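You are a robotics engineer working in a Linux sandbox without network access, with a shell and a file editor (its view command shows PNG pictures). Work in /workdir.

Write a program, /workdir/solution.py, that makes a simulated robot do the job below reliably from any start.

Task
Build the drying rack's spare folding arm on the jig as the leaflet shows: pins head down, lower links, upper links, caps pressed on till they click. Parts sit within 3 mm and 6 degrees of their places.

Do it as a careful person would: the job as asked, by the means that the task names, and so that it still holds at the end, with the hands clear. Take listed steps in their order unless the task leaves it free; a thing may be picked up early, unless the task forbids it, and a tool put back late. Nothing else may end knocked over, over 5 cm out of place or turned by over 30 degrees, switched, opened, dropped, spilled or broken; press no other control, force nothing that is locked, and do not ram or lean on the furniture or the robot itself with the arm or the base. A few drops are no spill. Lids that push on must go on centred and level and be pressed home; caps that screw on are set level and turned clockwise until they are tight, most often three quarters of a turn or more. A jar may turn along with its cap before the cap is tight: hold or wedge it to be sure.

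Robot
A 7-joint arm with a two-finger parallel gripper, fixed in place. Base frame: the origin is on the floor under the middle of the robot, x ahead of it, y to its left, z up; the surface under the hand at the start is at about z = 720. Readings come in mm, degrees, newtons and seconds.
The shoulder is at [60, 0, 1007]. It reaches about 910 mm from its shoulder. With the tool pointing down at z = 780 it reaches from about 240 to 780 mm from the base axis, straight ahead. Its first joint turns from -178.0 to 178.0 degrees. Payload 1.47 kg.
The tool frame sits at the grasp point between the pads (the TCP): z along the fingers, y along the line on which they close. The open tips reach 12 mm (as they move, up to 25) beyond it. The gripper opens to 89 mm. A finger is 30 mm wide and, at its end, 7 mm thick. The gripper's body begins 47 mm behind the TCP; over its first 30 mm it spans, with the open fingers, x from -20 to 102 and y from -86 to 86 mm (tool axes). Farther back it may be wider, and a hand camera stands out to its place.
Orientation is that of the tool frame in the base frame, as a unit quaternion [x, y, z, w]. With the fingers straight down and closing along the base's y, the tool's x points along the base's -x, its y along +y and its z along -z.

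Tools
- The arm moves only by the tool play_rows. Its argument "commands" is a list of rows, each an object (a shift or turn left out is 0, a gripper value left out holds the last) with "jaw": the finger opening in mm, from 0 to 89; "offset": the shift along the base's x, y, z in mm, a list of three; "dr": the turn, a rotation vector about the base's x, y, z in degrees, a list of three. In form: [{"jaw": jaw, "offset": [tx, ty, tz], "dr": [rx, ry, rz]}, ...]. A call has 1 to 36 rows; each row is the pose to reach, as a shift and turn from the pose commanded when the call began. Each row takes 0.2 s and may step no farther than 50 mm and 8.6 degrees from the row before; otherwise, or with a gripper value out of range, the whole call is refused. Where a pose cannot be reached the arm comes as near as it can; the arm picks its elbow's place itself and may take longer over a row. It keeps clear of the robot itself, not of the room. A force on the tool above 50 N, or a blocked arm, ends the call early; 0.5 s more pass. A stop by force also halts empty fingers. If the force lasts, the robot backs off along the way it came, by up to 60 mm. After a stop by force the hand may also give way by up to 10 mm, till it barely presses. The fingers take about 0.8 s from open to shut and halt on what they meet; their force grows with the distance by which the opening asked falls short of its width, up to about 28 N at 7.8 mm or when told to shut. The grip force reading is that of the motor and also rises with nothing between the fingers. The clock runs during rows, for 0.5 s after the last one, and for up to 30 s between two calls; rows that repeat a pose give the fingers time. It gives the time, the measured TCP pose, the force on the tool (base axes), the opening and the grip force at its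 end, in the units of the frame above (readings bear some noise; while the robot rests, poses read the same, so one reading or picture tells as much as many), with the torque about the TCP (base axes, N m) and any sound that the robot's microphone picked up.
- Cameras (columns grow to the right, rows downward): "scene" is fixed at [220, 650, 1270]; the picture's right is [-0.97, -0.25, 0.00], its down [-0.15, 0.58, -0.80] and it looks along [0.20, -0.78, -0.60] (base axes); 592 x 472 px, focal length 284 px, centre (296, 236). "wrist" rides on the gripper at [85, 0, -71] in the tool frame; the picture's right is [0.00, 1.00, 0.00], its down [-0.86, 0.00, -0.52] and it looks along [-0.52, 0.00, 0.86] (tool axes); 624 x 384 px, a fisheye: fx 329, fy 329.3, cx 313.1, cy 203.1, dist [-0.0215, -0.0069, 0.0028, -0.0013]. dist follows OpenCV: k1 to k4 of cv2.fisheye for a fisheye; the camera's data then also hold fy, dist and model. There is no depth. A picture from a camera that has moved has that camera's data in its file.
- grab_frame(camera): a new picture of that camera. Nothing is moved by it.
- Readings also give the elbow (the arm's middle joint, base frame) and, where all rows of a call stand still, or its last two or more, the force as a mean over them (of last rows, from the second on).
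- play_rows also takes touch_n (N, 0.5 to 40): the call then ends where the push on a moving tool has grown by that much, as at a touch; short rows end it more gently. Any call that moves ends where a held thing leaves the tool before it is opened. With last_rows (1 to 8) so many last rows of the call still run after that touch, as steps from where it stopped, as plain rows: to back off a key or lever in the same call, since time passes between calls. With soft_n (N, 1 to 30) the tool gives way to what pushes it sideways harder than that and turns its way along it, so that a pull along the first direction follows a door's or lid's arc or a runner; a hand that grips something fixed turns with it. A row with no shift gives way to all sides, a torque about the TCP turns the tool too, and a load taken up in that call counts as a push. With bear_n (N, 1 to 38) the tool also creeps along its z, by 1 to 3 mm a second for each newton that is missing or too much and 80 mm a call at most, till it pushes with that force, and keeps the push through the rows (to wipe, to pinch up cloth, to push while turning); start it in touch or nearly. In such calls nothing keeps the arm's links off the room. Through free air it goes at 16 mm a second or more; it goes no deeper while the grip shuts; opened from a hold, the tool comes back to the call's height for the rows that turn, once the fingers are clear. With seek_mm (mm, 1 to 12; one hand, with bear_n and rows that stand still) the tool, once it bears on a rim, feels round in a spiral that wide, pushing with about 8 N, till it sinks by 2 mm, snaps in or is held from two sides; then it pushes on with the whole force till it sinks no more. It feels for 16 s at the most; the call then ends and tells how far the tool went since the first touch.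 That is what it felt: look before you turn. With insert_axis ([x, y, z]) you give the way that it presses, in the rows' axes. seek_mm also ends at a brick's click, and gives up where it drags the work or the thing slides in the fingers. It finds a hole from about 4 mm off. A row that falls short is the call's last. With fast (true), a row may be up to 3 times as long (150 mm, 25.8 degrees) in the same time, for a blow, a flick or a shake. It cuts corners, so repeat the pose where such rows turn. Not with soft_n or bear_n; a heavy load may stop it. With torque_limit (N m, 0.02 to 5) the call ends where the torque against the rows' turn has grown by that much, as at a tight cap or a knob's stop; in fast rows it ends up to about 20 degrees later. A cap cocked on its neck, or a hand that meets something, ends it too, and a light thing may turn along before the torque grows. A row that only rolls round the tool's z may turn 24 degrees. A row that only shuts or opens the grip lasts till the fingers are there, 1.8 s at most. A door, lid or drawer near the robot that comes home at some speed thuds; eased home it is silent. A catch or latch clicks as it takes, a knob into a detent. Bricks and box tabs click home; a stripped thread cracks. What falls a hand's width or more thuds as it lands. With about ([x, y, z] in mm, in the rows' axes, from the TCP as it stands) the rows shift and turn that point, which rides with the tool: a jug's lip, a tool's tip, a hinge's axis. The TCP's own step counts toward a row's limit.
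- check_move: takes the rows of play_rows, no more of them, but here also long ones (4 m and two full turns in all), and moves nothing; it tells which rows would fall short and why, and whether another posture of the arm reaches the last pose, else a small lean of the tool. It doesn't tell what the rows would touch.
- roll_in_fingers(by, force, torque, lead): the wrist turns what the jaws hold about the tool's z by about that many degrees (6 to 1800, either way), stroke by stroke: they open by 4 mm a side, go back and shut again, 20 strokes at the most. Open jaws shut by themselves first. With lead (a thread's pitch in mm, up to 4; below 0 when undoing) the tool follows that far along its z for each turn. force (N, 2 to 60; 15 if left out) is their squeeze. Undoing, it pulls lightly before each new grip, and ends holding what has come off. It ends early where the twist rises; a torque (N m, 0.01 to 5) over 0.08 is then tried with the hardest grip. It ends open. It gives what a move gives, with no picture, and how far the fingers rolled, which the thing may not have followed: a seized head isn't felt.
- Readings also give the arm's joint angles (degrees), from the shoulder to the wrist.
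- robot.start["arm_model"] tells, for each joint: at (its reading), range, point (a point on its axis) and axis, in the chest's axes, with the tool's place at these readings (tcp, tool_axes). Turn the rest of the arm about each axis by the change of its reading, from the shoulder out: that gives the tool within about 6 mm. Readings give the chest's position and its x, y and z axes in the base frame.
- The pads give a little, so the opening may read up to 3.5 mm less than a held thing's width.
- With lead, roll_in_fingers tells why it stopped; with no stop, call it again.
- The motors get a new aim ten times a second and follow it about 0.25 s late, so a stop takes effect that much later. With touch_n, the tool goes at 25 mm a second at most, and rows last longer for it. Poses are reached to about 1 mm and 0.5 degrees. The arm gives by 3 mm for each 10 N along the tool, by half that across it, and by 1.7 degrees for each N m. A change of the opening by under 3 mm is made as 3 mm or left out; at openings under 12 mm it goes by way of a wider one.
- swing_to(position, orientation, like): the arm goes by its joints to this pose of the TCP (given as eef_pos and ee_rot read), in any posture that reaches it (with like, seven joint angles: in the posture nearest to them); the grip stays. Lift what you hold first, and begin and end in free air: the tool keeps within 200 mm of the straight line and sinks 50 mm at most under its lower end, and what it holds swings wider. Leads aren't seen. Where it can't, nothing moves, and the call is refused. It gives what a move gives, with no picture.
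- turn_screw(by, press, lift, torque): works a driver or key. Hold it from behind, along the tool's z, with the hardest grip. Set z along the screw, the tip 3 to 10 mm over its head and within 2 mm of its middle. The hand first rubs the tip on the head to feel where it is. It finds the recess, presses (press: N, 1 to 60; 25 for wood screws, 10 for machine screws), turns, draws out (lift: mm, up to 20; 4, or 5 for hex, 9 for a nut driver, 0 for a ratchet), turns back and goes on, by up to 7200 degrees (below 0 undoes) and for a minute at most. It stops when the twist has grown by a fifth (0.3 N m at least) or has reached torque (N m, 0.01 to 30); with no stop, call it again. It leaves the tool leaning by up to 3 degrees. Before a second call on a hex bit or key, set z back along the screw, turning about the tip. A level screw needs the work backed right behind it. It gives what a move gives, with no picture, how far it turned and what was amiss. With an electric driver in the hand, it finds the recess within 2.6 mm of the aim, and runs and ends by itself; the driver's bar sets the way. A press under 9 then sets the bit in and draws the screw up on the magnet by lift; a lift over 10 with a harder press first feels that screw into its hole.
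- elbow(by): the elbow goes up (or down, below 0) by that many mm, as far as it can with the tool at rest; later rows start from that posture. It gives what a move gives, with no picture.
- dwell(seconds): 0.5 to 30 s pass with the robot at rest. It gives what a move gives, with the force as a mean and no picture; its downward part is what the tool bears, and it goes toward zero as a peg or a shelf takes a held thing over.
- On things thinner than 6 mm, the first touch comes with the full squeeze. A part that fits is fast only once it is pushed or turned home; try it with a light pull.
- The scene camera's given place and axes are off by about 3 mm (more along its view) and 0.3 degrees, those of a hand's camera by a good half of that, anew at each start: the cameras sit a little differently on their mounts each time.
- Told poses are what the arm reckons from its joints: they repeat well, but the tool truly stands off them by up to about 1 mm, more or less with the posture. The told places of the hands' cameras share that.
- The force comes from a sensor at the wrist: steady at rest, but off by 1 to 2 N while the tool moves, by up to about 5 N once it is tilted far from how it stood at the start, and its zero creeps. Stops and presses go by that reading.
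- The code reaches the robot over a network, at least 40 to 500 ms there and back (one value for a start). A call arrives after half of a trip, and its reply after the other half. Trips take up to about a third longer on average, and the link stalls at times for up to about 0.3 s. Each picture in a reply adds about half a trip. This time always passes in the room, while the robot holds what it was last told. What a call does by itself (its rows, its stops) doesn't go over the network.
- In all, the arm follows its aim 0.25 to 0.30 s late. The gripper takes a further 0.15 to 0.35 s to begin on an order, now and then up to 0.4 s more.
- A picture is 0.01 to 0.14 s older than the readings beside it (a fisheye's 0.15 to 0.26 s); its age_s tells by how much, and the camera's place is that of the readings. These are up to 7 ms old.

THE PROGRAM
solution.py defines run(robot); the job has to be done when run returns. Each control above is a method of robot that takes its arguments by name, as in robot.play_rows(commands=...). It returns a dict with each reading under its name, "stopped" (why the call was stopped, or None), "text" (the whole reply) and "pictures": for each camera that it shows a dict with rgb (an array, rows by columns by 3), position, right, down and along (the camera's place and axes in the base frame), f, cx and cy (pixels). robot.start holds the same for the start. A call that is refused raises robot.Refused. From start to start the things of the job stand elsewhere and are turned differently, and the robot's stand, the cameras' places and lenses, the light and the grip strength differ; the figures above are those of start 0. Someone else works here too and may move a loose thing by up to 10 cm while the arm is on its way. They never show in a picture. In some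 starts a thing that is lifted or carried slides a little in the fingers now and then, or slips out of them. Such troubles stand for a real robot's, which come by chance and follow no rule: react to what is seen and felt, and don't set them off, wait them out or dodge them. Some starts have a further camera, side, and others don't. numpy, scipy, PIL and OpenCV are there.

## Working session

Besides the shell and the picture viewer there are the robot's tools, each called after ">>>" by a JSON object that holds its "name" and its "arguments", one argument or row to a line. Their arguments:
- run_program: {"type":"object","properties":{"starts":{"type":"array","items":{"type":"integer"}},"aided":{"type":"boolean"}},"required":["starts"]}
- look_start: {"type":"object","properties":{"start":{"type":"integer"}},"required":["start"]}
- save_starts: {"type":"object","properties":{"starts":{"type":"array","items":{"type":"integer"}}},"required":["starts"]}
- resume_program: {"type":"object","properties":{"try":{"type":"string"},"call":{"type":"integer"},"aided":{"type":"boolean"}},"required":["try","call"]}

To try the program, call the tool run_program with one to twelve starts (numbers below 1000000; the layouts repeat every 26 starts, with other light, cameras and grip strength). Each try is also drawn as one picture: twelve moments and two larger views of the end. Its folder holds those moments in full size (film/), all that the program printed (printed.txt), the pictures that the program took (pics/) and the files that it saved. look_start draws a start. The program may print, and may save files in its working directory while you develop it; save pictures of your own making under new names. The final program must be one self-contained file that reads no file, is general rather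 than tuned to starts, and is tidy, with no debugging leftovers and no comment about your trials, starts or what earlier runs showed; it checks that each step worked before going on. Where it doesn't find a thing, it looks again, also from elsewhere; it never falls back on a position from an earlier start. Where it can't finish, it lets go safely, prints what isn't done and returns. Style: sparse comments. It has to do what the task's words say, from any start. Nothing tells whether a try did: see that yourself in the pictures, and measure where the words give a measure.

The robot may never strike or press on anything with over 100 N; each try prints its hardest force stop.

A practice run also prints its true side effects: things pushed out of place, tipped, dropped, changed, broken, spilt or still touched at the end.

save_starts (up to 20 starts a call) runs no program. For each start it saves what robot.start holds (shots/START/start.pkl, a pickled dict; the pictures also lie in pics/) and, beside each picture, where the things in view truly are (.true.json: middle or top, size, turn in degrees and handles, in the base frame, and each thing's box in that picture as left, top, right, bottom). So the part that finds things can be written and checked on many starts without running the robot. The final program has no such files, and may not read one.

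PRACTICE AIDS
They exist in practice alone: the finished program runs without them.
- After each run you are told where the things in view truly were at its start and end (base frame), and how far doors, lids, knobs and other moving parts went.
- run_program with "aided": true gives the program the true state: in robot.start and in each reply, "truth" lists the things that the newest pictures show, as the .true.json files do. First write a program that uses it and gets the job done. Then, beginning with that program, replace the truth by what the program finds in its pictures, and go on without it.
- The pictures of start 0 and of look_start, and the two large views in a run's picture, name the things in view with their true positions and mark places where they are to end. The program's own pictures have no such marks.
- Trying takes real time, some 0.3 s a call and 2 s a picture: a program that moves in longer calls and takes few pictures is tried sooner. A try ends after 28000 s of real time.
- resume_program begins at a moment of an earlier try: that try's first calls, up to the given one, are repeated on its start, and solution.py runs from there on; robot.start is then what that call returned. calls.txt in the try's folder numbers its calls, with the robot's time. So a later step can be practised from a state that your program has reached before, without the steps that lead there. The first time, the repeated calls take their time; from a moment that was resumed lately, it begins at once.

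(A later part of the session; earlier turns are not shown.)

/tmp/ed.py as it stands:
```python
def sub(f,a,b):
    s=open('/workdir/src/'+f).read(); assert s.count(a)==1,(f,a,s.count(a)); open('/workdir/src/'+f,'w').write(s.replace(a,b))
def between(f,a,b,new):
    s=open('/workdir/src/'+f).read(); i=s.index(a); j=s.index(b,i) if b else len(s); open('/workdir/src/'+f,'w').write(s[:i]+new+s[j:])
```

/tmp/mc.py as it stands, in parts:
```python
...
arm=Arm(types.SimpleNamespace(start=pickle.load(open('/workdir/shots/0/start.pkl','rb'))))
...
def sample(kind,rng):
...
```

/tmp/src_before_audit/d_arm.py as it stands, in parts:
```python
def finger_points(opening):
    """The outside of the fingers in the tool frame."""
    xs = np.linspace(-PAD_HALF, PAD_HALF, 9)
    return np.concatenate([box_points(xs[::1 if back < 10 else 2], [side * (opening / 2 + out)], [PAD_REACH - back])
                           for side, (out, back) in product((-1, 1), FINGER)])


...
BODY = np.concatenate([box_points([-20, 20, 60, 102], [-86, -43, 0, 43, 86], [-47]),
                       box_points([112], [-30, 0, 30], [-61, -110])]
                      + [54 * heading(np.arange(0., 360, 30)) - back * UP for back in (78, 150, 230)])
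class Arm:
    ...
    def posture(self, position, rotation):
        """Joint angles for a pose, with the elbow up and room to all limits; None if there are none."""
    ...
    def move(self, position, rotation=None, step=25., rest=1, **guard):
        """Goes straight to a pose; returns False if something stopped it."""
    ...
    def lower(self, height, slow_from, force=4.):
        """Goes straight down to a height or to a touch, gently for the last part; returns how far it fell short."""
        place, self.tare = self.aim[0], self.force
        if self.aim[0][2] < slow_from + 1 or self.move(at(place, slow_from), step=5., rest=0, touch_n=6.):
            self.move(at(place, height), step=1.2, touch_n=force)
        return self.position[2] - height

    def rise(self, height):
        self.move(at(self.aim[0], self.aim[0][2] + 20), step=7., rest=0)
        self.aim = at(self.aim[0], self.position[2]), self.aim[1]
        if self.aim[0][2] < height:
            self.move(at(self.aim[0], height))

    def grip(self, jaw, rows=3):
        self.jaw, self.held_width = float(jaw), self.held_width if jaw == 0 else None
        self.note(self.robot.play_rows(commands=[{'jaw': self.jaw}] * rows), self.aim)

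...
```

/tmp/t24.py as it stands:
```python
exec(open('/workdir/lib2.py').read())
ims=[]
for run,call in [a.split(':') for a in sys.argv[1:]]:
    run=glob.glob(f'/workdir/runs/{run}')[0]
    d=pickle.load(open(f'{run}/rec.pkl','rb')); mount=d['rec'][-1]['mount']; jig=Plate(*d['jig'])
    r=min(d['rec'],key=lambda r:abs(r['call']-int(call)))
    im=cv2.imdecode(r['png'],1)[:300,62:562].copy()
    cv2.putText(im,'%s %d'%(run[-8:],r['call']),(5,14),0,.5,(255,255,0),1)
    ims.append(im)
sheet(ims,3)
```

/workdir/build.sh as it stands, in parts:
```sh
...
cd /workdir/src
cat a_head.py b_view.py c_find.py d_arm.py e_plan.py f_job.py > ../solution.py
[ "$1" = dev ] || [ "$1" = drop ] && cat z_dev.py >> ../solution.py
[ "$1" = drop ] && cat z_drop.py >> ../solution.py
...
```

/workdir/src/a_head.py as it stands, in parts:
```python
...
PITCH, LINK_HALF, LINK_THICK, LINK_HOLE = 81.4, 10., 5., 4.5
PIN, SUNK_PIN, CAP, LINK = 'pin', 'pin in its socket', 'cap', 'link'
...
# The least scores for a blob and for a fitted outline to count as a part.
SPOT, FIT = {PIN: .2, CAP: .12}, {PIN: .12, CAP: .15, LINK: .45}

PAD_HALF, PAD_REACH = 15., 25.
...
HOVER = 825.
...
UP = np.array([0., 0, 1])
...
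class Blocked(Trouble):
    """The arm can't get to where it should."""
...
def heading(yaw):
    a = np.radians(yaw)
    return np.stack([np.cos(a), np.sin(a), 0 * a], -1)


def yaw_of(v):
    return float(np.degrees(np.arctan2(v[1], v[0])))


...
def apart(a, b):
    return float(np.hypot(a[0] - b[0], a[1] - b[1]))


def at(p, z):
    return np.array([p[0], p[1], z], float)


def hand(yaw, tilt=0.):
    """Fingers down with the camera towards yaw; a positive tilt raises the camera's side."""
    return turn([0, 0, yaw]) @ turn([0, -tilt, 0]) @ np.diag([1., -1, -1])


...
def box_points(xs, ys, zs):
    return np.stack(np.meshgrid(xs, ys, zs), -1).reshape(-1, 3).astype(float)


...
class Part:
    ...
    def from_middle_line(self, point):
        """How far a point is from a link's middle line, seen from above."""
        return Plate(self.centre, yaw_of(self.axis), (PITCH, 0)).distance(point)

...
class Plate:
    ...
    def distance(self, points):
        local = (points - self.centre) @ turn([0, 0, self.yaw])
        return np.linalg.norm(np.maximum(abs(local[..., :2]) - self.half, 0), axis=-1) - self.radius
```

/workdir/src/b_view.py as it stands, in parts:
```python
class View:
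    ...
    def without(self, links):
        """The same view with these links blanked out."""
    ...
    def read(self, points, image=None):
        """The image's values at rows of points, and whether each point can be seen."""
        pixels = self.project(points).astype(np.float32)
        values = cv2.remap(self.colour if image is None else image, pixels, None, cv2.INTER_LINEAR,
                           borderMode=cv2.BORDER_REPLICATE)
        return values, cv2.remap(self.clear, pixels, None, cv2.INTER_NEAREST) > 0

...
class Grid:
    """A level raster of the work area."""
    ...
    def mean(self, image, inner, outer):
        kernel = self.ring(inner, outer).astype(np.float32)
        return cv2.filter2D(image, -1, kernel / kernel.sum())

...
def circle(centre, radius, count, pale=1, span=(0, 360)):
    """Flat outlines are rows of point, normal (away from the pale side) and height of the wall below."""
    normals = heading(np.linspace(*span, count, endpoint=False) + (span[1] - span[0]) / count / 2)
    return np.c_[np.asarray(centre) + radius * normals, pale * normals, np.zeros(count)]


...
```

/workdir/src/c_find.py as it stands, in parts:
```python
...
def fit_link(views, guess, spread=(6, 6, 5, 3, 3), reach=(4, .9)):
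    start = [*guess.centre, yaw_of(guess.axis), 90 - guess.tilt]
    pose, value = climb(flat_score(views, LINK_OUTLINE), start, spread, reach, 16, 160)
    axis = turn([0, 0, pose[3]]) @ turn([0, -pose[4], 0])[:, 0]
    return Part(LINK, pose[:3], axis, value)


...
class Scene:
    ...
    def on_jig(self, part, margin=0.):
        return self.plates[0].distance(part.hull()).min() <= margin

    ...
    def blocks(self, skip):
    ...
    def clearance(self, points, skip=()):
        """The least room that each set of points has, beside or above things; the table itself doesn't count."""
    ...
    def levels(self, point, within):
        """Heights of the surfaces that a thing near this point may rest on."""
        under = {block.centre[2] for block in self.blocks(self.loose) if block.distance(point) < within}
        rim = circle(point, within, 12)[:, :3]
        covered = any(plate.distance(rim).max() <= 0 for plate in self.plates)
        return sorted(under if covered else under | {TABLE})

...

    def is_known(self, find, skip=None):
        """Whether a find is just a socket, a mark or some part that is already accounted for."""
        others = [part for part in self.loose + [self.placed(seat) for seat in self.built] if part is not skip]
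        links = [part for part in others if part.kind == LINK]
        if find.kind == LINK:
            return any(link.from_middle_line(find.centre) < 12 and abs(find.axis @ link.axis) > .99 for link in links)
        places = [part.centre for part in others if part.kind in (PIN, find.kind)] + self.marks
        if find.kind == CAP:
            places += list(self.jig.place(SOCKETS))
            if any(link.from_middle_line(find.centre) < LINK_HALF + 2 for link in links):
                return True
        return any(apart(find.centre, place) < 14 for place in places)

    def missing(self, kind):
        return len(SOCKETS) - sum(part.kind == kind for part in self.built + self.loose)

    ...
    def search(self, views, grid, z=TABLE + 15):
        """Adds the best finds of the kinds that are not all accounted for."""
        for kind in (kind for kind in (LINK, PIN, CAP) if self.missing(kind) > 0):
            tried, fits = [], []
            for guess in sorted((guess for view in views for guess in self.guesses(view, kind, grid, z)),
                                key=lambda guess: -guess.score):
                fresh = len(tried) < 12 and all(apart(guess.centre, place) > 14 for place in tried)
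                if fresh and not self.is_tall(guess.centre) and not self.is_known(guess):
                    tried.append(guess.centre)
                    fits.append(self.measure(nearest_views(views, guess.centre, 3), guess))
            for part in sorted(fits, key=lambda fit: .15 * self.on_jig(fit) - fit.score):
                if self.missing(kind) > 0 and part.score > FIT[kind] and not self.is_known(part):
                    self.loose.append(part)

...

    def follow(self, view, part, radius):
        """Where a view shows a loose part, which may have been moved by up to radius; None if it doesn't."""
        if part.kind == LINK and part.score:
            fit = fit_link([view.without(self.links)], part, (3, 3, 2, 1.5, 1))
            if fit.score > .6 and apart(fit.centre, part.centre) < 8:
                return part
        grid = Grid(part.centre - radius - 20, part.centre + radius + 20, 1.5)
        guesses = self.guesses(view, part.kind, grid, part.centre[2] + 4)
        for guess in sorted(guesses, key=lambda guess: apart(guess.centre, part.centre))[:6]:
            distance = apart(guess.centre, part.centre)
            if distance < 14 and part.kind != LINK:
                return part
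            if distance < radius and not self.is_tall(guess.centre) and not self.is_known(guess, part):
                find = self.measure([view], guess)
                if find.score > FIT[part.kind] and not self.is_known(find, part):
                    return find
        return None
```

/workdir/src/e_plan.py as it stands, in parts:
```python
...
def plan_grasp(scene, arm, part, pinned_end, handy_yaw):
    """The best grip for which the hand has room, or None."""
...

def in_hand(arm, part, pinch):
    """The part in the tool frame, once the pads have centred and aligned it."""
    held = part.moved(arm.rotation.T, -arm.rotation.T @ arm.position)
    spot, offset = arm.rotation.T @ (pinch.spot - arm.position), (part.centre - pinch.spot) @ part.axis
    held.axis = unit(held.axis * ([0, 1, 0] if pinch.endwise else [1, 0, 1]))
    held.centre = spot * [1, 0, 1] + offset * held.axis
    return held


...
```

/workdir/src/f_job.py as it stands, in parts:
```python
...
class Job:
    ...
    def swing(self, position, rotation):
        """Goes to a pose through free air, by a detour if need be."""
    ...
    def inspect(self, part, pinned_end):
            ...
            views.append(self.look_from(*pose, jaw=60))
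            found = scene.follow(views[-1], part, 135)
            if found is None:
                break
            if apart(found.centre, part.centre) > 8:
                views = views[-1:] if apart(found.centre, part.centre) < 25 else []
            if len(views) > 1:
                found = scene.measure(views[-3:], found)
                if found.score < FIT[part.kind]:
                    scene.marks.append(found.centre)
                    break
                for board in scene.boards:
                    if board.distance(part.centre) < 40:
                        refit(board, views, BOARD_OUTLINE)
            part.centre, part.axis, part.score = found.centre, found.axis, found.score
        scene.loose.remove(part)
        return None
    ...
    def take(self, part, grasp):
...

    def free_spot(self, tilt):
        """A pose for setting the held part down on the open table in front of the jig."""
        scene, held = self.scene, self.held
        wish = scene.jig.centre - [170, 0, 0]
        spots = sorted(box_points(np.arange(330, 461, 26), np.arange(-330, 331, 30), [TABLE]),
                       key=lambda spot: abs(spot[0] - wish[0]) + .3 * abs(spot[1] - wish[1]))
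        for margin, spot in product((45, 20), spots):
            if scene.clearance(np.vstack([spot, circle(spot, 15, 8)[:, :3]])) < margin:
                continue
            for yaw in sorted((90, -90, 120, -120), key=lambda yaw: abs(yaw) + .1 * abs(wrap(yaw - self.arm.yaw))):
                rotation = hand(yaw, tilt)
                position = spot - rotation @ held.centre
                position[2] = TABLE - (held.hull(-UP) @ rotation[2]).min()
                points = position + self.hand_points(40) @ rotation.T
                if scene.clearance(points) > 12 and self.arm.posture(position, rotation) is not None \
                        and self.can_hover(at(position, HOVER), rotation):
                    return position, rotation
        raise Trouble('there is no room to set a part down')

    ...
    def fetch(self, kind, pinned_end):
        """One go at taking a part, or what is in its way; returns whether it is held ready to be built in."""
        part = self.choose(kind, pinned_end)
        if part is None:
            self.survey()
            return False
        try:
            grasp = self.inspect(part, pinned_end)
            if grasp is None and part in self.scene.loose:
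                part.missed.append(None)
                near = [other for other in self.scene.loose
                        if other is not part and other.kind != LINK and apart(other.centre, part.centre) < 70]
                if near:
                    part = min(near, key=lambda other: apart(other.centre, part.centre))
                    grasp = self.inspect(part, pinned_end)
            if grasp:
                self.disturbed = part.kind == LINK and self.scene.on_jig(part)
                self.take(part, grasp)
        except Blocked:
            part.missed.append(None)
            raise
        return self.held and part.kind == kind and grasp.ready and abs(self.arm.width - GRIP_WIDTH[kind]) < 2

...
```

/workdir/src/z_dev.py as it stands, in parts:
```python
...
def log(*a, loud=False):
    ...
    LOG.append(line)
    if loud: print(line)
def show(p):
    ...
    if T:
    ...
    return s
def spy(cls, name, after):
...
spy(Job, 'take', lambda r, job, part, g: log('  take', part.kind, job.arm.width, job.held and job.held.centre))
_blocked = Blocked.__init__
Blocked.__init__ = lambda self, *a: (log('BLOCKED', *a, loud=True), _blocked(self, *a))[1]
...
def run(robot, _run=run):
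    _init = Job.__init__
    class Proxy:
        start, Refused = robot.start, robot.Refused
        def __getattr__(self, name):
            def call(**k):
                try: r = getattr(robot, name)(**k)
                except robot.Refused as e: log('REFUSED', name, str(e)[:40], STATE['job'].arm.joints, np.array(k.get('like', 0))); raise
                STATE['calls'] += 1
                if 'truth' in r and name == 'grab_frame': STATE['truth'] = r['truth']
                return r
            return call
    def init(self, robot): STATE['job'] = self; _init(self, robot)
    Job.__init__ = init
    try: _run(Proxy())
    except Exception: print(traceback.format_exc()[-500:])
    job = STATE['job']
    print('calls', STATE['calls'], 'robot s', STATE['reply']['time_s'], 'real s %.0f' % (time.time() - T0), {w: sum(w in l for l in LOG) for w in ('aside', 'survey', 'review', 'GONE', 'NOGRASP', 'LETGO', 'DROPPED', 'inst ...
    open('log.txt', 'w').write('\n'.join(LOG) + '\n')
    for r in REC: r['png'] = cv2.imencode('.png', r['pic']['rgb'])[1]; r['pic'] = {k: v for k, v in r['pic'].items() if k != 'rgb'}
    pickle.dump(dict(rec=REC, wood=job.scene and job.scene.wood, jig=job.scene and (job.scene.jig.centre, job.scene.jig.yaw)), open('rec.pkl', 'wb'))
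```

```bash
cd /workdir && export OMP_NUM_THREADS=1 && time python3 /tmp/t32.py 026_start81:396,452,549,619,663,836 026_start95:507,590,709,801; grep -E "inspect cap|LETGO cap|^[0-9]+     cap" runs/026_start95/log.txt | cut -c1-140 | sed -n 5,45p
```

```text
026_start81 396 [ 44.5 -72.5] spot 1.41 fit 0.59 uneven 0.07 err 1 z 745 t 0
026_start81 396 [-17.  218.5] spot 0.91 fit 0.45 uneven 0.18 err 2 z 736 t 0
026_start81 396 [-60.5 -69.5] spot 0.28 fit 0.15 uneven 0.24 err 113 z 747 t 90
026_start81 396 [ 59.5 136. ] spot 0.23 fit 0.22 uneven 0.15 err 124 z 755 t 142
026_start81 396 [ -60.5 -135.5] spot 0.23 fit 0.25 uneven 0.10 err 117 z 754 t 129
026_start81 396 [-68. 136.] spot 0.16 fit 0.29 uneven 0.23 err 110 z 748 t 86
026_start81 452 [80.5  4. ] spot 0.75 fit 0.23 uneven 0.05 err 3 z 767 t 22
026_start81 452 [68.5 13. ] spot 0.66 fit 0.22 uneven 0.12 err 3 z 768 t 30
026_start81 452 [-14.  113.5] spot 0.61 fit 0.12 uneven 0.17 err 23 z 747 t 90
026_start81 452 [ 67.  -12.5] spot 0.56 fit 0.29 uneven 0.05 err 1 z 769 t 0
026_start81 452 [-60.5 -69.5] spot 0.30 fit 0.15 uneven 0.23 err 144 z 747 t 90
026_start81 452 [ -60.5 -135.5] spot 0.24 fit 0.25 uneven 0.08 err 162 z 755 t 146
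026_start81 452 [ 59.5 136. ] spot 0.23 fit 0.25 uneven 0.19 err 83 z 752 t 90
026_start81 452 [ -75.5 -138.5] spot 0.17 fit 0.13 uneven 0.21 err 142 z 747 t 90
026_start81 549 [   1.  -153.5] spot 0.83 fit 0.37 uneven 0.22 err 1 z 731 t 152
026_start81 549 [80.5  4. ] spot 0.74 fit 0.25 uneven 0.05 err 4 z 767 t 22
026_start81 549 [68.5 13. ] spot 0.65 fit 0.17 uneven 0.08 err 2 z 771 t 90
026_start81 549 [-14.  113.5] spot 0.65 fit 0.12 uneven 0.17 err 23 z 747 t 90
026_start81 549 [ 67.  -12.5] spot 0.58 fit 0.28 uneven 0.05 err 1 z 769 t 0
026_start81 549 [-59.  -66.5] spot 0.28 fit 0.13 uneven 0.23 err 120 z 747 t 90
026_start81 549 [-2.  86.5] spot 0.26 fit 0.37 uneven 0.04 err 2 z 764 t 180
026_start81 549 [ -60.5 -135.5] spot 0.25 fit 0.24 uneven 0.27 err 66 z 750 t 128
026_start81 549 [-68. 136.] spot 0.15 fit 0.27 uneven 0.16 err 47 z 750 t 130
026_start81 619 [80.5  5.5] spot 0.75 fit 0.22 uneven 0.05 err 3 z 767 t 22
026_start81 619 [68.5 13. ] spot 0.65 fit 0.18 uneven 0.06 err 1 z 768 t 73
026_start81 619 [-14.  113.5] spot 0.59 fit 0.13 uneven 0.17 err 23 z 747 t 90
026_start81 619 [ 65.5 -11. ] spot 0.56 fit 0.27 uneven 0.06 err 1 z 764 t 0
026_start81 619 [-170.    4.] spot 0.41 fit 0.32 uneven 0.07 err 2 z 727 t 180
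026_start81 619 [-60.5 -53. ] spot 0.30 fit 0.14 uneven 0.22 err 136 z 747 t 90
026_start81 619 [-59.  -72.5] spot 0.28 fit 0.17 uneven 0.24 err 145 z 747 t 90
026_start81 619 [-2.  86.5] spot 0.27 fit 0.37 uneven 0.04 err 1 z 764 t 180
026_start81 619 [ 61.  137.5] spot 0.19 fit 0.22 uneven 0.23 err 86 z 749 t 142
026_start81 619 [ -60.5 -135.5] spot 0.17 fit 0.25 uneven 0.28 err 173 z 750 t 130
026_start81 619 [ -75.5 -138.5] spot 0.17 fit 0.24 uneven 0.28 err 173 z 750 t 128
026_start81 663 [80.5  5.5] spot 0.74 fit 0.22 uneven 0.05 err 4 z 767 t 22
026_start81 663 [68.5 13. ] spot 0.65 fit 0.17 uneven 0.07 err 1 z 771 t 90
026_start81 663 [-14.  113.5] spot 0.64 fit 0.11 uneven 0.17 err 21 z 747 t 90
026_start81 663 [ 65.5 -12.5] spot 0.57 fit 0.26 uneven 0.05 err 1 z 769 t 0
026_start81 663 [-170.    4.] spot 0.42 fit 0.32 uneven 0.09 err 2 z 727 t 180
026_start81 663 [-59.  -72.5] spot 0.29 fit 0.17 uneven 0.24 err 146 z 747 t 90
026_start81 663 [ -66.5 -129.5] spot 0.26 fit 0.26 uneven 0.07 err 164 z 755 t 149
026_start81 663 [-2.  86.5] spot 0.25 fit 0.38 uneven 0.04 err 2 z 764 t 180
026_start81 663 [ 61.  137.5] spot 0.24 fit 0.22 uneven 0.15 err 84 z 755 t 142
026_start81 663 [-68. 136.] spot 0.14 fit 0.31 uneven 0.23 err 46 z 747 t 90
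026_start81 836 [80.5  4. ] spot 0.74 fit 0.25 uneven 0.05 err 3 z 767 t 20
026_start81 836 [68.5 13. ] spot 0.64 fit 0.18 uneven 0.07 err 1 z 771 t 90
026_start81 836 [-12.5 113.5] spot 0.58 fit 0.12 uneven 0.17 err 22 z 747 t 90
026_start81 836 [ 67.  -12.5] spot 0.56 fit 0.26 uneven 0.05 err 1 z 769 t 0
026_start81 836 [-24.5 122.5] spot 0.41 fit 0.17 uneven 0.17 err 14 z 766 t 90
026_start81 836 [-170.    4.] spot 0.39 fit 0.33 uneven 0.07 err 2 z 727 t 180
026_start81 836 [-60.5 -71. ] spot 0.34 fit 0.15 uneven 0.23 err 144 z 747 t 90
026_start81 836 [-2.  86.5] spot 0.27 fit 0.38 uneven 0.04 err 2 z 764 t 180
026_start81 836 [ -60.5 -135.5] spot 0.22 fit 0.25 uneven 0.09 err 168 z 755 t 129
026_start81 836 [ 61.  137.5] spot 0.21 fit 0.22 uneven 0.17 err 84 z 755 t 144
026_start81 836 [ -75.5 -137. ] spot 0.20 fit 0.14 uneven 0.20 err 178 z 730 t 54
026_start95 507 [-93.5 206.5] spot 0.72 fit 0.30 uneven 0.11 err 9 z 732 t 0
026_start95 507 [-78.5 209.5] spot 0.69 fit 0.27 uneven 0.12 err 10 z 733 t 0
026_start95 507 [-113.    23.5] spot 0.52 fit 0.24 uneven 0.15 err 216 z 729 t 90
026_start95 507 [ 59.5 136. ] spot 0.41 fit 0.21 uneven 0.11 err 182 z 754 t 143
026_start95 507 [-134.  -80.] spot 0.39 fit 0.23 uneven 0.05 err 303 z 729 t 90
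026_start95 507 [-113.     2.5] spot 0.37 fit 0.17 uneven 0.02 err 229 z 729 t 90
026_start95 507 [ 50.5 -14. ] spot 0.35 fit 0.19 uneven 0.21 err 277 z 747 t 90
026_start95 507 [ -60.5 -116. ] spot 0.34 fit 0.14 uneven 0.27 err 229 z 747 t 90
026_start95 507 [-59.  -63.5] spot 0.28 fit 0.14 uneven 0.22 err 285 z 747 t 90
026_start95 507 [-126.5  -30.5] spot 0.25 fit 0.15 uneven 0.03 err 260 z 729 t 90
026_start95 507 [-123.5  -69.5] spot 0.16 fit 0.15 uneven 0.14 err 304 z 736 t 90
026_start95 507 [ 107.5 -228.5] spot 0.14 fit 0.13 uneven 0.08 err 146 z 748 t 0
539     cap [ 516.7 -401.2  736. ] t0 y0 s0.57 (err [-0.3  0.8  0. ] T0)
539     cap [ 586. -369.  736.] t0 y0 s0.51 (err [0. 2. 0.] T0)
539     cap [636.8 409.6 727. ] t180 y-180 s0.44 (err [142.8 210.6   0. ] T0)
539     cap [493.5 199.5 727. ] t0 y0 s0.37 (err [-0.5  0.5  0. ] T0)
568 inspect cap [ 585.5 -370.6  736. ] t0 y0 s0.63 (err [-0.5  0.4  0. ] T0) cost 0/0 yaw 350 z 757.0 open 34 ready
575 LETGO cap t 0.48 [ 609.2 -207.   825.1]
590     cap [ 608.3 -190.9  727. ] t180 y-180 s0.44
596 inspect cap [ 517.2 -402.   736. ] t0 y0 s0.65 cost 0/0 yaw 320 z 757.0 open 34 ready
624 inspect cap [494.3 199.9 727. ] t0 y0 s0.50 (err [0.3 0.9 0. ] T0) cost 4/0 yaw 0 z 748.0 open 34 ready
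650 inspect cap [635.5 408.5 727. ] t180 y-180 s0.51 (err [-0.5  0.5  0. ] T180) cost 12/0 yaw 270 z 747.5 open 34 
668 inspect cap [406.9 -21.9 729.4] t90 y-80 s0.23 cost 0/0 yaw -80 z 746.9 open 34 
687 inspect cap [408.8 -25.4 727. ] t0 y0 s0.41 cost 0/0 yaw 0 z 748.0 open 34 ready
694 LETGO cap t 0.84 [559.1 -78.8 825. ]
709     cap [ 608.3 -190.9  727. ] t180 y-180 s0.44
709     cap [553.1 -85.  747.4] t90 y41 s0.37
715 inspect cap [553.3 -85.2 747.4] t90 y-127 s0.40 NOGRASP
721 inspect cap [553.5 -85.1 747.4] t90 y-122 s0.39 NOGRASP
727 inspect cap [553.  -85.1 747.4] t90 y-138 s0.41 NOGRASP
733 inspect cap [ 608.3 -190.1  727. ] t180 y-180 s0.51 cost 68/60 yaw 270 z 755.0 open 28 tilted
751 inspect cap [408.2 -30.1 728.3] t155 y90 s0.51 GONE
757 inspect cap [553.5 -85.1 747.4] t90 y-135 s0.43 NOGRASP
763 inspect cap [553.5 -85.  747.4] t90 y-130 s0.43 NOGRASP
789     cap [552.9 -84.9 747.4] t90 y-136 s0.42
789     cap [525.4 -86.  745. ] t0 y0 s0.21
801     cap [553.1 -85.  747.4] t90 y42 s0.37
807 inspect cap [553.3 -85.3 747.4] t90 y-128 s0.39 NOGRASP
813 inspect cap [553.  -85.1 747.4] t90 y-138 s0.41 NOGRASP
819 inspect cap [553.5 -85.1 747.4] t90 y-129 s0.41 NOGRASP
825 inspect cap [406.9 -26.2 727. ] t180 y-180 s0.32 GONE
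831 inspect cap [553.5 -85.2 747.4] t90 y-126 s0.42 NOGRASP
837 inspect cap [553.1 -85.  747.4] t90 y-129 s0.42 NOGRASP
860     cap [552.7 -85.7 745. ] t0 y0 s0.48
860     cap [407.  -26.1 729.4] t90 y45 s0.33
872     cap [553.2 -84.9 747.4] t90 y41 s0.37
878 inspect cap [553.5 -85.1 747.4] t90 y-122 s0.40 NOGRASP
884 inspect cap [553.5 -85.  747.4] t90 y-128 s0.41 NOGRASP
890 inspect cap [553.1 -84.9 747.4] t90 y-129 s0.41 NOGRASP
896 inspect cap [407.9 -26.  727. ] t180 y-180 s0.43 cost 0/0 yaw 50 z 747.5 open 34 
914 inspect cap [385.2  12.5 727. ] t180 y-180 s0.45 (err [-0.8  0.5  0. ] T180) cost 0/0 yaw 90 z 747.5 open 34 
934 inspect cap [408.5 -37.8 729.4] t90 y89 s0.32 (err [ 0.5 -0.8  0.4] T86) cost 0/0 yaw 89 z 746.9 open 34 
954 inspect cap [408.2 -33.3 727. ] t0 y0 s0.44 (err [0.2 0.7 0. ] T0) cost 0/0 yaw 0 z 748.0 open 34 readyTraceback (most recent call last):
  File "/tmp/t32.py", line 20, in <module>
    e=min(apart(t['centre'],f.centre) for t in T)
ValueError: min() iterable argument is empty

real	0m41.546s
user	0m34.411s
sys	0m3.263s
```

```bash
cd /workdir && export OMP_NUM_THREADS=1 && python3 /tmp/t24.py 025_start78:384 025_start78:390 025_start78:553 026_start95:709 026_start95:715 026_start81:549; cat /tmp/mc.py /tmp/mc2.py
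```

```text
exec(open('/workdir/lib2.py').read())
arm=Arm(types.SimpleNamespace(start=pickle.load(open('/workdir/shots/0/start.pkl','rb'))))
def scene_at(jx,jy,gap,kind,rng):
    s=Scene(None,Plate(np.array([jx,jy,752.]),0)); s.boards=[Plate(np.array([jx+20,jy+sg*(265+gap),729.]),0,BOARD_HALF) for sg in (1,-1)]
    s.tall=np.full(s.grid.xy.shape[:2],TABLE,np.float32)
    S=[x[1] for x in seats()]
    if kind==PIN:
        s.built=S[:rng.integers(4)]
        s.loose=[Part(LINK,b.place([dx,0,17.]),heading(90)) for b in s.boards for dx in (20,75)]
    else: s.built=S[:8+rng.integers(4)]
    return s
def posed(kind,xy,z,yaw,mode):
    if mode=='lie':
        t,h=LYING[kind]; return Part(kind,at(xy,z+h+.9*(kind==PIN)),heading(yaw)*np.sin(np.radians(t))+UP*np.cos(np.radians(t)))
    return Part(kind,at(xy,z+STANDING[kind][1]),UP*(1 if mode=='up' else -1))
def collides(s,p):
    h=p.hull()
    for b in s.fixtures():
        if ((b.distance(h)<=0)&(h[:,2]<b.centre[2]-1.2)).any(): return True
    for q in s.loose+[s.placed(x) for x in s.built]:
        if q.kind==LINK:
            if ((Plate(q.centre,yaw_of(q.axis),(PITCH+10,10)).distance(h)<=0)&(h[:,2]>q.centre[2]-5)&(h[:,2]<q.centre[2]-.5)).any() or (Plate(q.centre,yaw_of(q.axis),(PITCH+10,10)).distance(h).min()<=0 and h[:,2].max()>q.centre[2]-5 and h[:,2].min()<q.centre[2]-1): return True
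        elif (np.linalg.norm((h-q.centre)[:,:2],axis=1)<(9.4 if q.kind==CAP else 4)).any(): return True
    return False
def sample(kind,rng):
    while True:
        jx,jy=rng.choice([538,588]),rng.choice([-80,-30,20,70]); s=scene_at(jx,jy,30,kind,rng)
        src=np.array([jx+rng.uniform(-170,100),jy+rng.choice([-1,1])*rng.uniform(170,420)]); dst=s.jig.place(SOCKETS[rng.integers(4)])[:2]
        xy=src+(dst-src)*np.clip(rng.uniform(-.4,1.4),0,1)+rng.normal(size=2)*12
        z=s.levels(at(xy,0),.1)[-1]
        if z>740: continue
        mode='lie' if rng.random()<(.8 if kind==PIN else .4) else 'up' if kind==PIN or rng.random()<.6 else 'down'
        yaw=rng.uniform(-180,180); p=posed(kind,xy,z,yaw,mode)
        if collides(s,p): continue
        if mode=='lie':
            d=heading(yaw+rng.choice([-90,90]))[:2]
            for _ in range(int(rng.exponential(35))):
                z2=max([l for l in s.levels(at(xy+d,0),.1) if l<=z],default=TABLE)
                q=posed(kind,xy+d,z2,yaw,mode)
                if collides(s,q):
                    if z2<z:
                        q=posed(kind,xy+d*14,z2,yaw,mode)
                        if not collides(s,q): xy,z,p=xy+d*14,z2,q; continue
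                    break
                xy,z,p=xy+d,z2,q
        s.loose.append(p); return s,p,mode,z
if __name__=='__main__':
    kind=sys.argv[1]; rng=np.random.default_rng(1); N=int(sys.argv[2]); bad=[]; costs=[]
    for i in range(N):
        s,p,mode,z=sample(kind,rng); g=plan_grasp(s,arm,p,1,0); costs.append(g.cost if g else 999)
        if g is None: bad.append((s,p,mode,z)); print(i,mode,z,(p.centre-s.jig.centre)[:2],'yaw %.0f'%yaw_of(p.axis),s.jig.centre[:2])
    print(kind,len(bad),'of',N,np.histogram(costs,[0,15,35,50,70,998,1000])[0])
src=open('/tmp/mc.py').read().split("if __name__")[0]; exec(src)
import collections
kind=sys.argv[1]; rng=np.random.default_rng(1); N=int(sys.argv[2])
base=pinches
cases=[]
for i in range(N):
    s,p,mode,z=sample(kind,rng)
    if plan_grasp(s,arm,p,1,0) is None: cases.append((i,s,p,mode,z))
print(len(cases))
def extra(name):
    def gen(part,floor,e):
        centre,axis,bottom=part.centre,part.axis,part.hull()[:,2].min(); along=yaw_of(axis); anyhow=np.arange(0.,360,5); low=floor+1.2
        widely = along + np.add.outer([0, 180], [0, -10, 10, -22, 22, -34, 34, -45, 45]).ravel()
        sh=(0,-4,4,-8,8,-12,12)
        if part.kind==CAP and abs(axis[2])>.8:
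            if name=='tight': yield Pinch(60,centre,bottom+10.3,anyhow,sh,(23,))
            if name=='tight7': yield Pinch(60,centre,bottom+7,anyhow,sh,(23,))
            if name.startswith('tilt'):
                t,h=map(float,name[4:].split('_')); yield Pinch(60,centre,bottom+h,anyhow,(-12,-8,-16),(28,23),tilt=t)
        elif part.kind==CAP:
            if name=='tight':
                yield Pinch(60,centre,centre[2]-2,widely,sh,(24,)); yield Pinch(60,centre,centre[2]+4,widely+90,sh,(28,22,19),endwise=True)
            if name.startswith('tilt'):
                t,h=map(float,name[4:].split('_')); yield Pinch(60,centre,bottom+h,widely,(-12,-8,-16),(28,23),tilt=t); yield Pinch(60,centre,bottom+h,widely+90,(-12,-8,-16),(28,23,19),tilt=t,endwise=True)
        else:
            head, shank = centre - 10 * axis, centre + 3 * axis
            if name=='tight':
                yield Pinch(60,head,head[2]-2.5,widely,sh,(23,20)); yield Pinch(60,centre+8*axis,low,widely,sh,(18,14)); yield Pinch(60,shank,low,widely,sh,(20,))
            if name=='tight7': yield Pinch(60,centre,low,widely+90,sh,(36,31),endwise=True)
            if name.startswith('tilt'):
                t,h=map(float,name[4:].split('_'))
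                if h<5: yield Pinch(60,centre+9*axis,low,widely,(-12,-8,-16,-19),(22,18,14),tilt=t)
                yield Pinch(60,head,bottom+h,widely,(-12,-8,-16),(23,20),tilt=t)
    return gen
names=['tight','tight7','tilt45_1.5','tilt45_6','tilt25_6','tilt25_1.5']; res={}
for n in names:
    pinches=extra(n); res[n]=[plan_grasp(s,arm,p,1,0) is not None for i,s,p,m,z in cases]; print(n,sum(res[n]),''.join('x' if r else '.' for r in res[n]))
anyr=np.any(list(res.values()),0); print('any',anyr.sum())
for r,(i,s,p,mode,z) in zip(anyr,cases):
    if not r: print(i,mode,z,(p.centre-s.jig.centre)[:2],'yaw %.0f'%yaw_of(p.axis),len(s.built))
```

View /workdir/v/m.png

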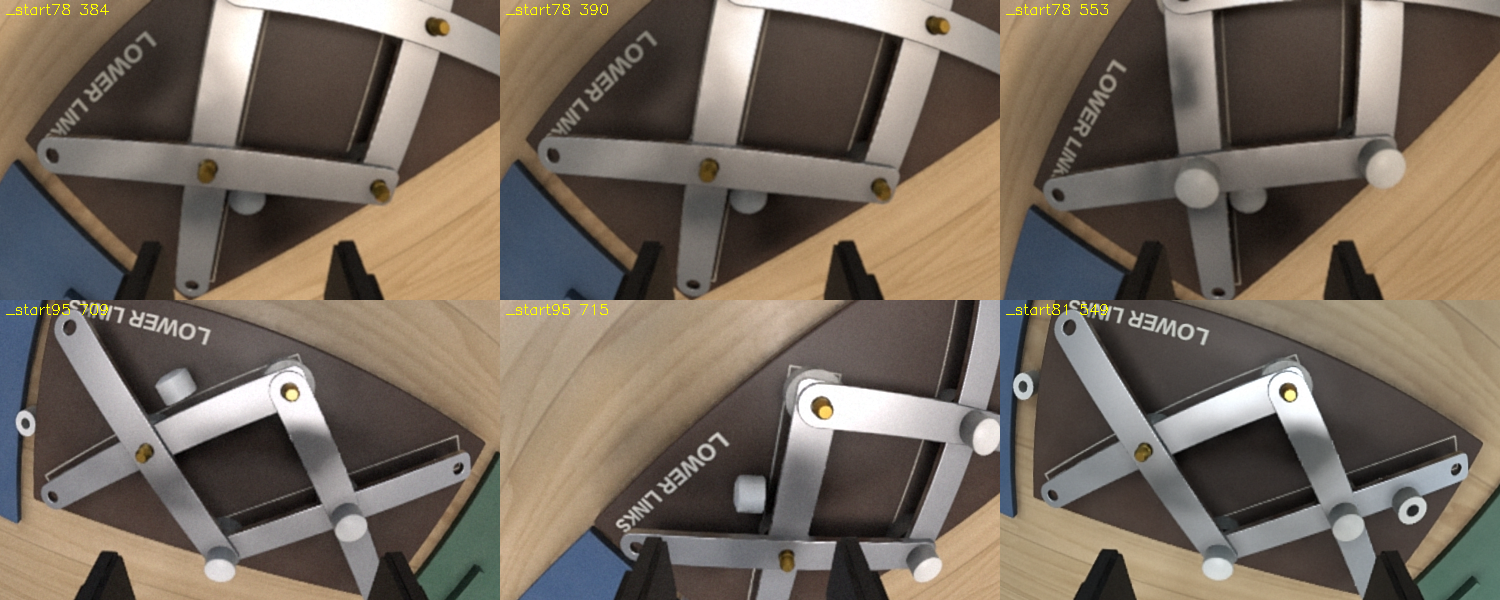

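```bash
cd /workdir && export OMP_NUM_THREADS=1 && grep -E "inspect cap|LETGO cap|^[0-9]+     cap" runs/025_start78/log.txt | cut -c1-140 | sed -n 5,25p; grep -c NOGRASP runs/02[2-4]*/log.txt | grep -v ":0"; grep -h -E "DROPPED" runs/0{1[7-9],2[0-4]}*/log.txt | cut -c1-80 | wc -l; for f in $(grep -l DROPPED runs/0{1[7-9],2[0-4]}*/log.txt); do j=$(grep -m1 "survey 1" $f | sed 's/.*jig \(\[[^]]*\]\).*/\1/'); grep -B3 DROPPED $f | grep -E "take|DROPPED" | tr '\n' ' ' | cut -c1-260 | sed "s|^|${f:5:11} $j |"; echo; done | grep -v '^$' | cut -c1-240
```

```text
371 inspect cap [ 463.1 -265.9  736. ] t0 y0 s0.61 (err [0.1 0.1 0. ] T0) cost 0/0 yaw 330 z 757.0 open 34 ready
378 LETGO cap t 0.81 [566.2 -39.8 825.1]
387 inspect cap [566.9 -40.  745. ] t0 y0 s0.52 (err [0.9 0.  0. ] T0) NOGRASP
390 inspect cap [566.9 -40.  745. ] t0 y0 s0.52 (err [0.9 0.  0. ] T0) GONE
396 inspect cap [ 527.1 -351.4  736. ] t0 y0 s0.59 (err [ 0.1 -0.4  0. ] T0) cost 0/0 yaw 340 z 757.0 open 34 ready
422 inspect cap [554.8 359.8 736. ] t0 y0 s0.61 (err [-0.2 -0.2  0. ] T0) cost 0/0 yaw 30 z 757.0 open 34 ready
428 LETGO cap t 0.00 [554.6 359.8 824.3]
437 inspect cap [554.3 359.9 736. ] t0 y0 s0.62 (err [ 0.3 -0.1  0. ] T0) cost 0/0 yaw 30 z 757.0 open 34 ready
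482 inspect cap [447.1 330.2 727. ] t0 y0 s0.44 (err [0.1 0.2 0. ] T0) cost 0/0 yaw 0 z 748.0 open 34 ready
550     cap [568.  -39.8 745. ] t0 y0 s0.37 (err [2.  0.2 0. ] T0)
553 inspect cap [568.  -39.8 745. ] t0 y0 s0.37 (err [2.  0.2 0. ] T0) GONE
579     cap [568.1 -40.1 745. ] t0 y0 s0.33 (err [ 2.1 -0.1  0. ] T0)
582 inspect cap [568.1 -40.1 745. ] t0 y0 s0.33 (err [ 2.1 -0.1  0. ] T0) GONE
605     cap [567.2 -38.4 745. ] t0 y0 s0.34 (err [1.2 1.6 0. ] T0)
608 inspect cap [567.2 -38.4 745. ] t0 y0 s0.34 (err [1.2 1.6 0. ] T0) GONE
637     cap [567.8 -39.3 745. ] t0 y0 s0.38 (err [1.8 0.7 0. ] T0)
640 inspect cap [567.8 -39.3 745. ] t0 y0 s0.38 (err [1.8 0.7 0. ] T0) GONE
666     cap [567.9 -39.9 745. ] t0 y0 s0.32 (err [1.9 0.1 0. ] T0)
669 inspect cap [567.9 -39.9 745. ] t0 y0 s0.32 (err [1.9 0.1 0. ] T0) GONE
692     cap [567.8 -38.6 745. ] t0 y0 s0.33 (err [1.8 1.4 0. ] T0)
695 inspect cap [567.8 -38.6 745. ] t0 y0 s0.33 (err [1.8 1.4 0. ] T0) GONE
7
017_start15 [539.2 -80.8 752. ] 243 DROPPED at [ 572.8 -427.6  790.6] 254   take link 19.90 [-26.7   0.   18.8] 255 DROPPED at [ 652.5 -284.5  840.1] 
023_start64 [538.2  20.2 752. ] 301 DROPPED at [ 384.5 -297.5  767.9] 
024_start70 [588.2  19.9 752. ] 129 DROPPED at [407.3   5.5 824.9] 
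024_start75 [538.3  20.3 752. ] 223 DROPPED at [578.1 288.5 825.8] 
024_start77 [538.6  20.6 752. ] 49   take pin 8.10 [ 0.4  0.  22.5] 50 DROPPED at [584.6 113.2 825.2] 167 DROPPED at [356.4  39.8 824.9] 
```

```bash
cd /workdir && export OMP_NUM_THREADS=1 && rm -rf /tmp/src_026 && cp -r src /tmp/src_026 && python3 - <<'E'
exec(open('/workdir/ed.py').read())
sub('a_head.py',"""SPOT, FIT = {PIN: .2, CAP: .12}, {PIN: .12, CAP: .15, LINK: .45}
""","""SPOT, FIT, CAP_FIT_ON_JIG = {PIN: .2, CAP: .12}, {PIN: .12, CAP: .15, LINK: .45}, .29
""")
sub('c_find.py',"""    def is_known(self, find, skip=None):""","""    def is_sound(self, fit):
        \"\"\"Whether a fit is good enough to be a part; the jig's print and corners mimic caps.\"\"\"
        return fit.score > (CAP_FIT_ON_JIG if fit.kind == CAP and self.on_jig(fit) else FIT[fit.kind])

    def is_known(self, find, skip=None):""")
sub('c_find.py',"""            if any(link.from_middle_line(find.centre) < LINK_HALF + 2 for link in links):
                return True""","""            if any(link.from_middle_line(find.centre) < LINK_HALF + 2 and find.centre[2] < link.centre[2] + 4
                   for link in links):
                return True""")
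sub('c_find.py',"if self.missing(kind) > 0 and part.score > FIT[kind] and not self.is_known(part):","if self.missing(kind) > 0 and self.is_sound(part) and not self.is_known(part):")
sub('c_find.py',"if find.score > FIT[part.kind] and not self.is_known(find, part):","if self.is_sound(find) and not self.is_known(find, part):")
between('c_find.py',"    def follow(self, view, part, radius):","        grid = Grid(part.centre - radius - 20","""    def follow(self, view, part, radius):
        \"\"\"Where a view shows a loose part, which may have been moved by up to radius; None if it doesn't.\"\"\"
        beside = view.without(self.links)
        if part.score and part.kind == LINK:
            fit = fit_link([beside], part, (3, 3, 2, 1.5, 1))
            if fit.score > .6 and apart(fit.centre, part.centre) < 8:
                return part
        elif part.score and self.on_jig(part) and not beside.read(circle(part.centre, 6, 6)[None, :, :3])[1].all():
            return part
""")
sub('f_job.py',"if found.score < FIT[part.kind]:","if not scene.is_sound(found):")
sub('e_plan.py',"""def in_hand(arm, part, pinch):""",'''def plan_drag(scene, arm, part):
    """A pose with the shut fingertips on top of a part and a shift that draws it into the open, or None."""
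    hull, steps = part.hull(), np.linspace(0, 1, 7)[:, None, None]
    top = at(hull[hull[:, 2] > hull[:, 2].max() - 1].mean(0), hull[:, 2].max() + PAD_REACH)
    walls = [block for block in scene.blocks([part]) if block.centre[2] > hull[:, 2].min() + 3]
    shifts = np.multiply.outer([20, 35, 70], heading(np.arange(0., 360, 15))).reshape(-1, 3)
    gaps = np.min([wall.distance(part.centre + steps * shifts) for wall in walls], 0)
    ledges = np.array([len(scene.levels(part.centre + shift, 12)) for shift in shifts])
    gains = np.minimum(gaps[-1], 30) - .08 * np.linalg.norm(shifts, axis=1) - 8 * ledges
    ways = [n for n in np.argsort(-gains) if gaps[:, n].min() > min(gaps[0, n], 10) - 1.5]
    grips = list(product(np.arange(-90, 90, 15), box_points([0, -6, 6, -12, 12, -16, 16], [0, -4, 4, -8, 8], [0])))
    poses = [(top - hand(yaw) @ offset, hand(yaw)) for yaw, offset in grips]
    points = np.array([position + np.vstack([finger_points(0), BODY]) @ rotation.T for position, rotation in poses])
    off_centre = np.array([np.linalg.norm(offset / [PAD_HALF, 7, 1]) for _, offset in grips])
    for shift in shifts[ways[:12]]:
        rooms = scene.clearance(points + steps[..., None] * shift, [part]).min(0)
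        best = np.argmax(np.where(rooms > 1, np.minimum(rooms, 5) - 4 * off_centre ** 2, -99))
        position, rotation = poses[best]
        if rooms[best] > 1 and all(arm.posture(p, rotation) is not None
                                   for p in (position, position + shift, at(position, HOVER))):
            return position, rotation, shift
    return None


def in_hand(arm, part, pinch):''')
E
cat > /tmp/mc3.py <<'E'
src=open('/tmp/mc.py').read().split("if __name__")[0]; exec(src)
kind=sys.argv[1]; rng=np.random.default_rng(1); N=int(sys.argv[2]); bad=ok=0
for i in range(N):
    s,p,mode,z=sample(kind,rng)
    if plan_grasp(s,arm,p,1,0) is not None: continue
    bad+=1; out='%d %s z%.0f %s yaw %.0f:'%(i,mode,z,(p.centre-s.jig.centre)[:2],yaw_of(p.axis))
    for k in range(3):
        t0=time.time(); d=plan_drag(s,arm,p); dt=time.time()-t0
        if d is None: out+=' NODRAG'; break
        out+=' off %s shift %s'%((d[1].T@(p.centre-d[0]))[:2],d[2][:2]); p.centre=p.centre+d[2]
        g=plan_grasp(s,arm,p,1,0)
        if g: out+=' -> cost %.0f'%g.cost; ok+=1; break
    print(out,'%.1fs'%dt)
print(kind,bad,'of',N,'solved',ok)
E
time python3 /tmp/mc3.py cap 300; time python3 /tmp/mc3.py pin 300
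```

```text
3 down z738 [ -3.5 -36.9] yaw -180: off [12.  8.] shift [ 0. 35.] -> cost 76 0.5s
19 up z738 [ -7.5 -32.3] yaw 0: off [6. 8.] shift [ 9.1 33.8] -> cost 31 0.5s
21 lie z738 [-43.   53.6] yaw -104: off [-0. -0.] shift [-17.3  10. ] -> cost 34 0.4s
88 down z738 [ 32.8 -59.8] yaw -180: off [-6.  0.] shift [35.  0.] -> cost 1 0.5s
101 lie z738 [13.7 -9. ] yaw -167: off [-0.  0.] shift [-17.3  10. ] -> cost 65 0.5s
106 up z738 [-20.9  -8. ] yaw 0: off [-0.  4.] shift [19.3  5.2] -> cost 37 0.4s
107 down z738 [39.1 87.1] yaw -180: off [-16.   4.] shift [ 24.7 -24.7] -> cost 1 0.4s
110 up z738 [-23.6  -3.8] yaw 0: off [-6.  4.] shift [19.3  5.2] -> cost 73 0.5s
115 up z738 [33.9 39.8] yaw 0: off [-16.   0.] shift [24.7 24.7] -> cost 3 0.5s
137 up z738 [-42.7 -87.1] yaw 0: off [16.  0.] shift [-24.7  24.7] -> cost 0 0.4s
139 down z738 [-22.6  99.9] yaw -180: off [-16.   0.] shift [24.7 24.7] -> cost 3 0.5s
142 up z738 [-35.7 116.1] yaw 0: off [-16.   0.] shift [33.8  9.1] -> cost 3 0.5s
154 down z738 [ 2.  86.4] yaw -180: off [16.  4.] shift [ 0. 35.] -> cost 5 0.4s
187 lie z738 [-47.9 -72.7] yaw -177: off [-0.  0.] shift [-20.   0.] -> cost 9 0.4s
198 up z738 [-26.5 -48.9] yaw 0: off [16.  0.] shift [-33.8  -9.1] -> cost 3 0.5s
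205 lie z738 [-15.  110.5] yaw 166: off [0. 0.] shift [14.1 14.1] -> cost 35 0.4s
207 up z738 [  7.  -17.8] yaw 0: off [ 6. -0.] shift [-5.2 19.3] -> cost 32 0.5s
220 up z738 [ 18.3 105. ] yaw 0: off [12.  0.] shift [-24.7  24.7] -> cost 0 0.5s
229 up z738 [ -1.2 -97.9] yaw 0: off [-6.  0.] shift [  9.1 -33.8] -> cost 0 0.5s
235 up z738 [-5.  82.9] yaw 0: off [12.  8.] shift [ 0. 35.] -> cost 11 0.4s
240 up z738 [ -4.4 101.7] yaw 0: off [-0. -0.] shift [ 5.2 19.3] -> cost 10 0.5s
246 up z738 [-27.6   5.9] yaw 0: off [-16.  -0.] shift [19.3 -5.2] -> cost 82 0.5s
254 up z738 [ -7.4 100.9] yaw 0: off [0. 0.] shift [ 5.2 19.3] -> cost 11 0.5s
256 up z738 [-45.9  29.8] yaw 0: off [16.  0.] shift [-17.5  30.3] -> cost 2 0.4s
275 lie z738 [ -1.4 -28. ] yaw 16: off [-12.   0.] shift [ 0. 20.] -> cost 64 0.4s
293 down z738 [-15.1 -96.4] yaw -180: off [-16.  -0.] shift [  9.1 -33.8] -> cost 1 0.4s
cap 26 of 300 solved 26
64 lie z729 [  18.2 -358. ] yaw -59: off [ 8.8 -5.3] shift [-35.   0.] -> cost 17 0.2s
79 lie z720 [  22.3 -157.7] yaw 18: off [ 9.8 -3.1] shift [-19.3  -5.2] off [ 8.6 -5.5] shift [20.  0.] off [ 8.6 -5.5] shift [70.  0.] -> cost 57 0.4s
115 lie z720 [  13.6 -157.5] yaw 6: off [10.2 -5.1] shift [-19.3  -5.2] off [10.2 -1.1] shift [20.  0.] off [10.2 -1.1] shift [20.  0.] 0.3s
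117 lie z729 [  22.2 -315.9] yaw 83: off [-10.1  -5.3] shift [-35.   0.] -> cost 18 0.2s
129 lie z729 [  16.9 -288.9] yaw -114: off [9.3 0.2] shift [-20.   0.] -> cost 18 0.3s
254 lie z729 [ 81.6 201. ] yaw -31: off [10.2 -3.7] shift [ 60.6 -35. ] -> cost 1 0.3s
281 lie z720 [ 21.7 163.7] yaw 28: off [ 9.  -0.8] shift [20.  0.] off [ 9.  -0.8] shift [20.  0.] -> cost 82 0.3s
287 lie z729 [ 22.1 220. ] yaw 83: off [-10.2  -5.2] shift [-35.   0.] -> cost 18 0.3s
291 lie z729 [  19.3 -325.5] yaw 103: off [-10.   -1.7] shift [-19.3   5.2] -> cost 20 0.3s
pin 9 of 300 solved 8
real	1m17.830s
user	1m11.133s
sys	0m1.272s

real	0m47.524s
user	0m44.888s
sys	0m0.596s
```

```bash
cd /workdir && export OMP_NUM_THREADS=1 && grep -n "plan_drag\|is_sound\|CAP_FIT_ON_JIG" src/*.py && python3 - <<'E'
exec(open('/workdir/ed.py').read())
sub('e_plan.py',"np.multiply.outer([20, 35, 70],","np.multiply.outer([20, 35, 70, 110],")
sub('f_job.py',"""    def free_spot(self, tilt):""",'''    def drag(self, part):
        """Draws a pin or cap that can't be gripped into the open, with the shut fingertips resting on it."""
        arm, plan = self.arm, plan_drag(self.scene, self.arm, part)
        part.missed.append(None)
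        if plan:
            position, rotation, shift = plan
            arm.grip(0)
            self.swing(at(position, HOVER), rotation)
            if 0 < arm.lower(position[2] - 4, position[2] + 10, 3.) < 6:
                arm.move(arm.position - 1.5 * UP, step=2.)
                arm.move(arm.aim[0] + shift, step=4., touch_n=12.)
                part.centre = part.centre + at(arm.position - position, 0)
            arm.rise(HOVER)

    def free_spot(self, tilt):''')
between('f_job.py',"            if grasp is None and part in self.scene.loose:\n                part.missed.append(None)","        except Blocked:\n            part.missed.append(None)","""            if part not in self.scene.loose:
                return False
            if part.kind != LINK and (grasp is None or len(part.missed) == 2):
                self.drag(part)
            elif grasp is None:
                part.missed.append(None)
            else:
                self.disturbed = part.kind == LINK and self.scene.on_jig(part)
                self.take(part, grasp)
""")
sub('z_dev.py',"_blocked = Blocked.__init__","spy(Job, 'drag', lambda r, job, part: log('  DRAG', show(part)))\n_blocked = Blocked.__init__")
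sub('z_dev.py',"'NOGRASP', 'LETGO',","'NOGRASP', 'DRAG', 'LETGO',")
E
sed -n '/def fetch/,/# Building in/p' src/f_job.py; python3 /tmp/mc3.py pin 300 | tail -10
```

```text
src/a_head.py:32:SPOT, FIT, CAP_FIT_ON_JIG = {PIN: .2, CAP: .12}, {PIN: .12, CAP: .15, LINK: .45}, .29
src/c_find.py:267:    def is_sound(self, fit):
src/c_find.py:269:        return fit.score > (CAP_FIT_ON_JIG if fit.kind == CAP and self.on_jig(fit) else FIT[fit.kind])
src/c_find.py:305:                if self.missing(kind) > 0 and self.is_sound(part) and not self.is_known(part):
src/c_find.py:339:                if self.is_sound(find) and not self.is_known(find, part):
src/e_plan.py:114:def plan_drag(scene, arm, part):
src/f_job.py:167:                if not scene.is_sound(found):
    def fetch(self, kind, pinned_end):
        """One go at taking a part, or what is in its way; returns whether it is held ready to be built in."""
        part = self.choose(kind, pinned_end)
        if part is None:
            self.survey()
            return False
        try:
            grasp = self.inspect(part, pinned_end)
            if part not in self.scene.loose:
                return False
            if part.kind != LINK and (grasp is None or len(part.missed) == 2):
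                self.drag(part)
            elif grasp is None:
                part.missed.append(None)
            else:
                self.disturbed = part.kind == LINK and self.scene.on_jig(part)
                self.take(part, grasp)
        except Blocked:
            part.missed.append(None)
            raise
        return self.held and part.kind == kind and grasp.ready and abs(self.arm.width - GRIP_WIDTH[kind]) < 2

    # Building in
64 lie z729 [  18.2 -358. ] yaw -59: off [ 8.8 -5.3] shift [-35.   0.] -> cost 17 0.4s
79 lie z720 [  22.3 -157.7] yaw 18: off [ 9.8 -3.1] shift [110.   0.] -> cost 0 0.3s
115 lie z720 [  13.6 -157.5] yaw 6: off [10.2 -5.1] shift [110.   0.] -> cost 19 0.4s
117 lie z729 [  22.2 -315.9] yaw 83: off [-10.1  -5.3] shift [-35.   0.] -> cost 18 0.3s
129 lie z729 [  16.9 -288.9] yaw -114: off [9.3 0.2] shift [-20.   0.] -> cost 18 0.3s
254 lie z729 [ 81.6 201. ] yaw -31: off [10.2 -3.7] shift [ 60.6 -35. ] -> cost 1 0.4s
281 lie z720 [ 21.7 163.7] yaw 28: off [ 9.  -0.8] shift [20.  0.] off [ 9.  -0.8] shift [110.   0.] -> cost 1 0.3s
287 lie z729 [ 22.1 220. ] yaw 83: off [-10.2  -5.2] shift [-35.   0.] -> cost 18 0.3s
291 lie z729 [  19.3 -325.5] yaw 103: off [-10.   -1.7] shift [-19.3   5.2] -> cost 20 0.3s
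pin 9 of 300 solved 9
```

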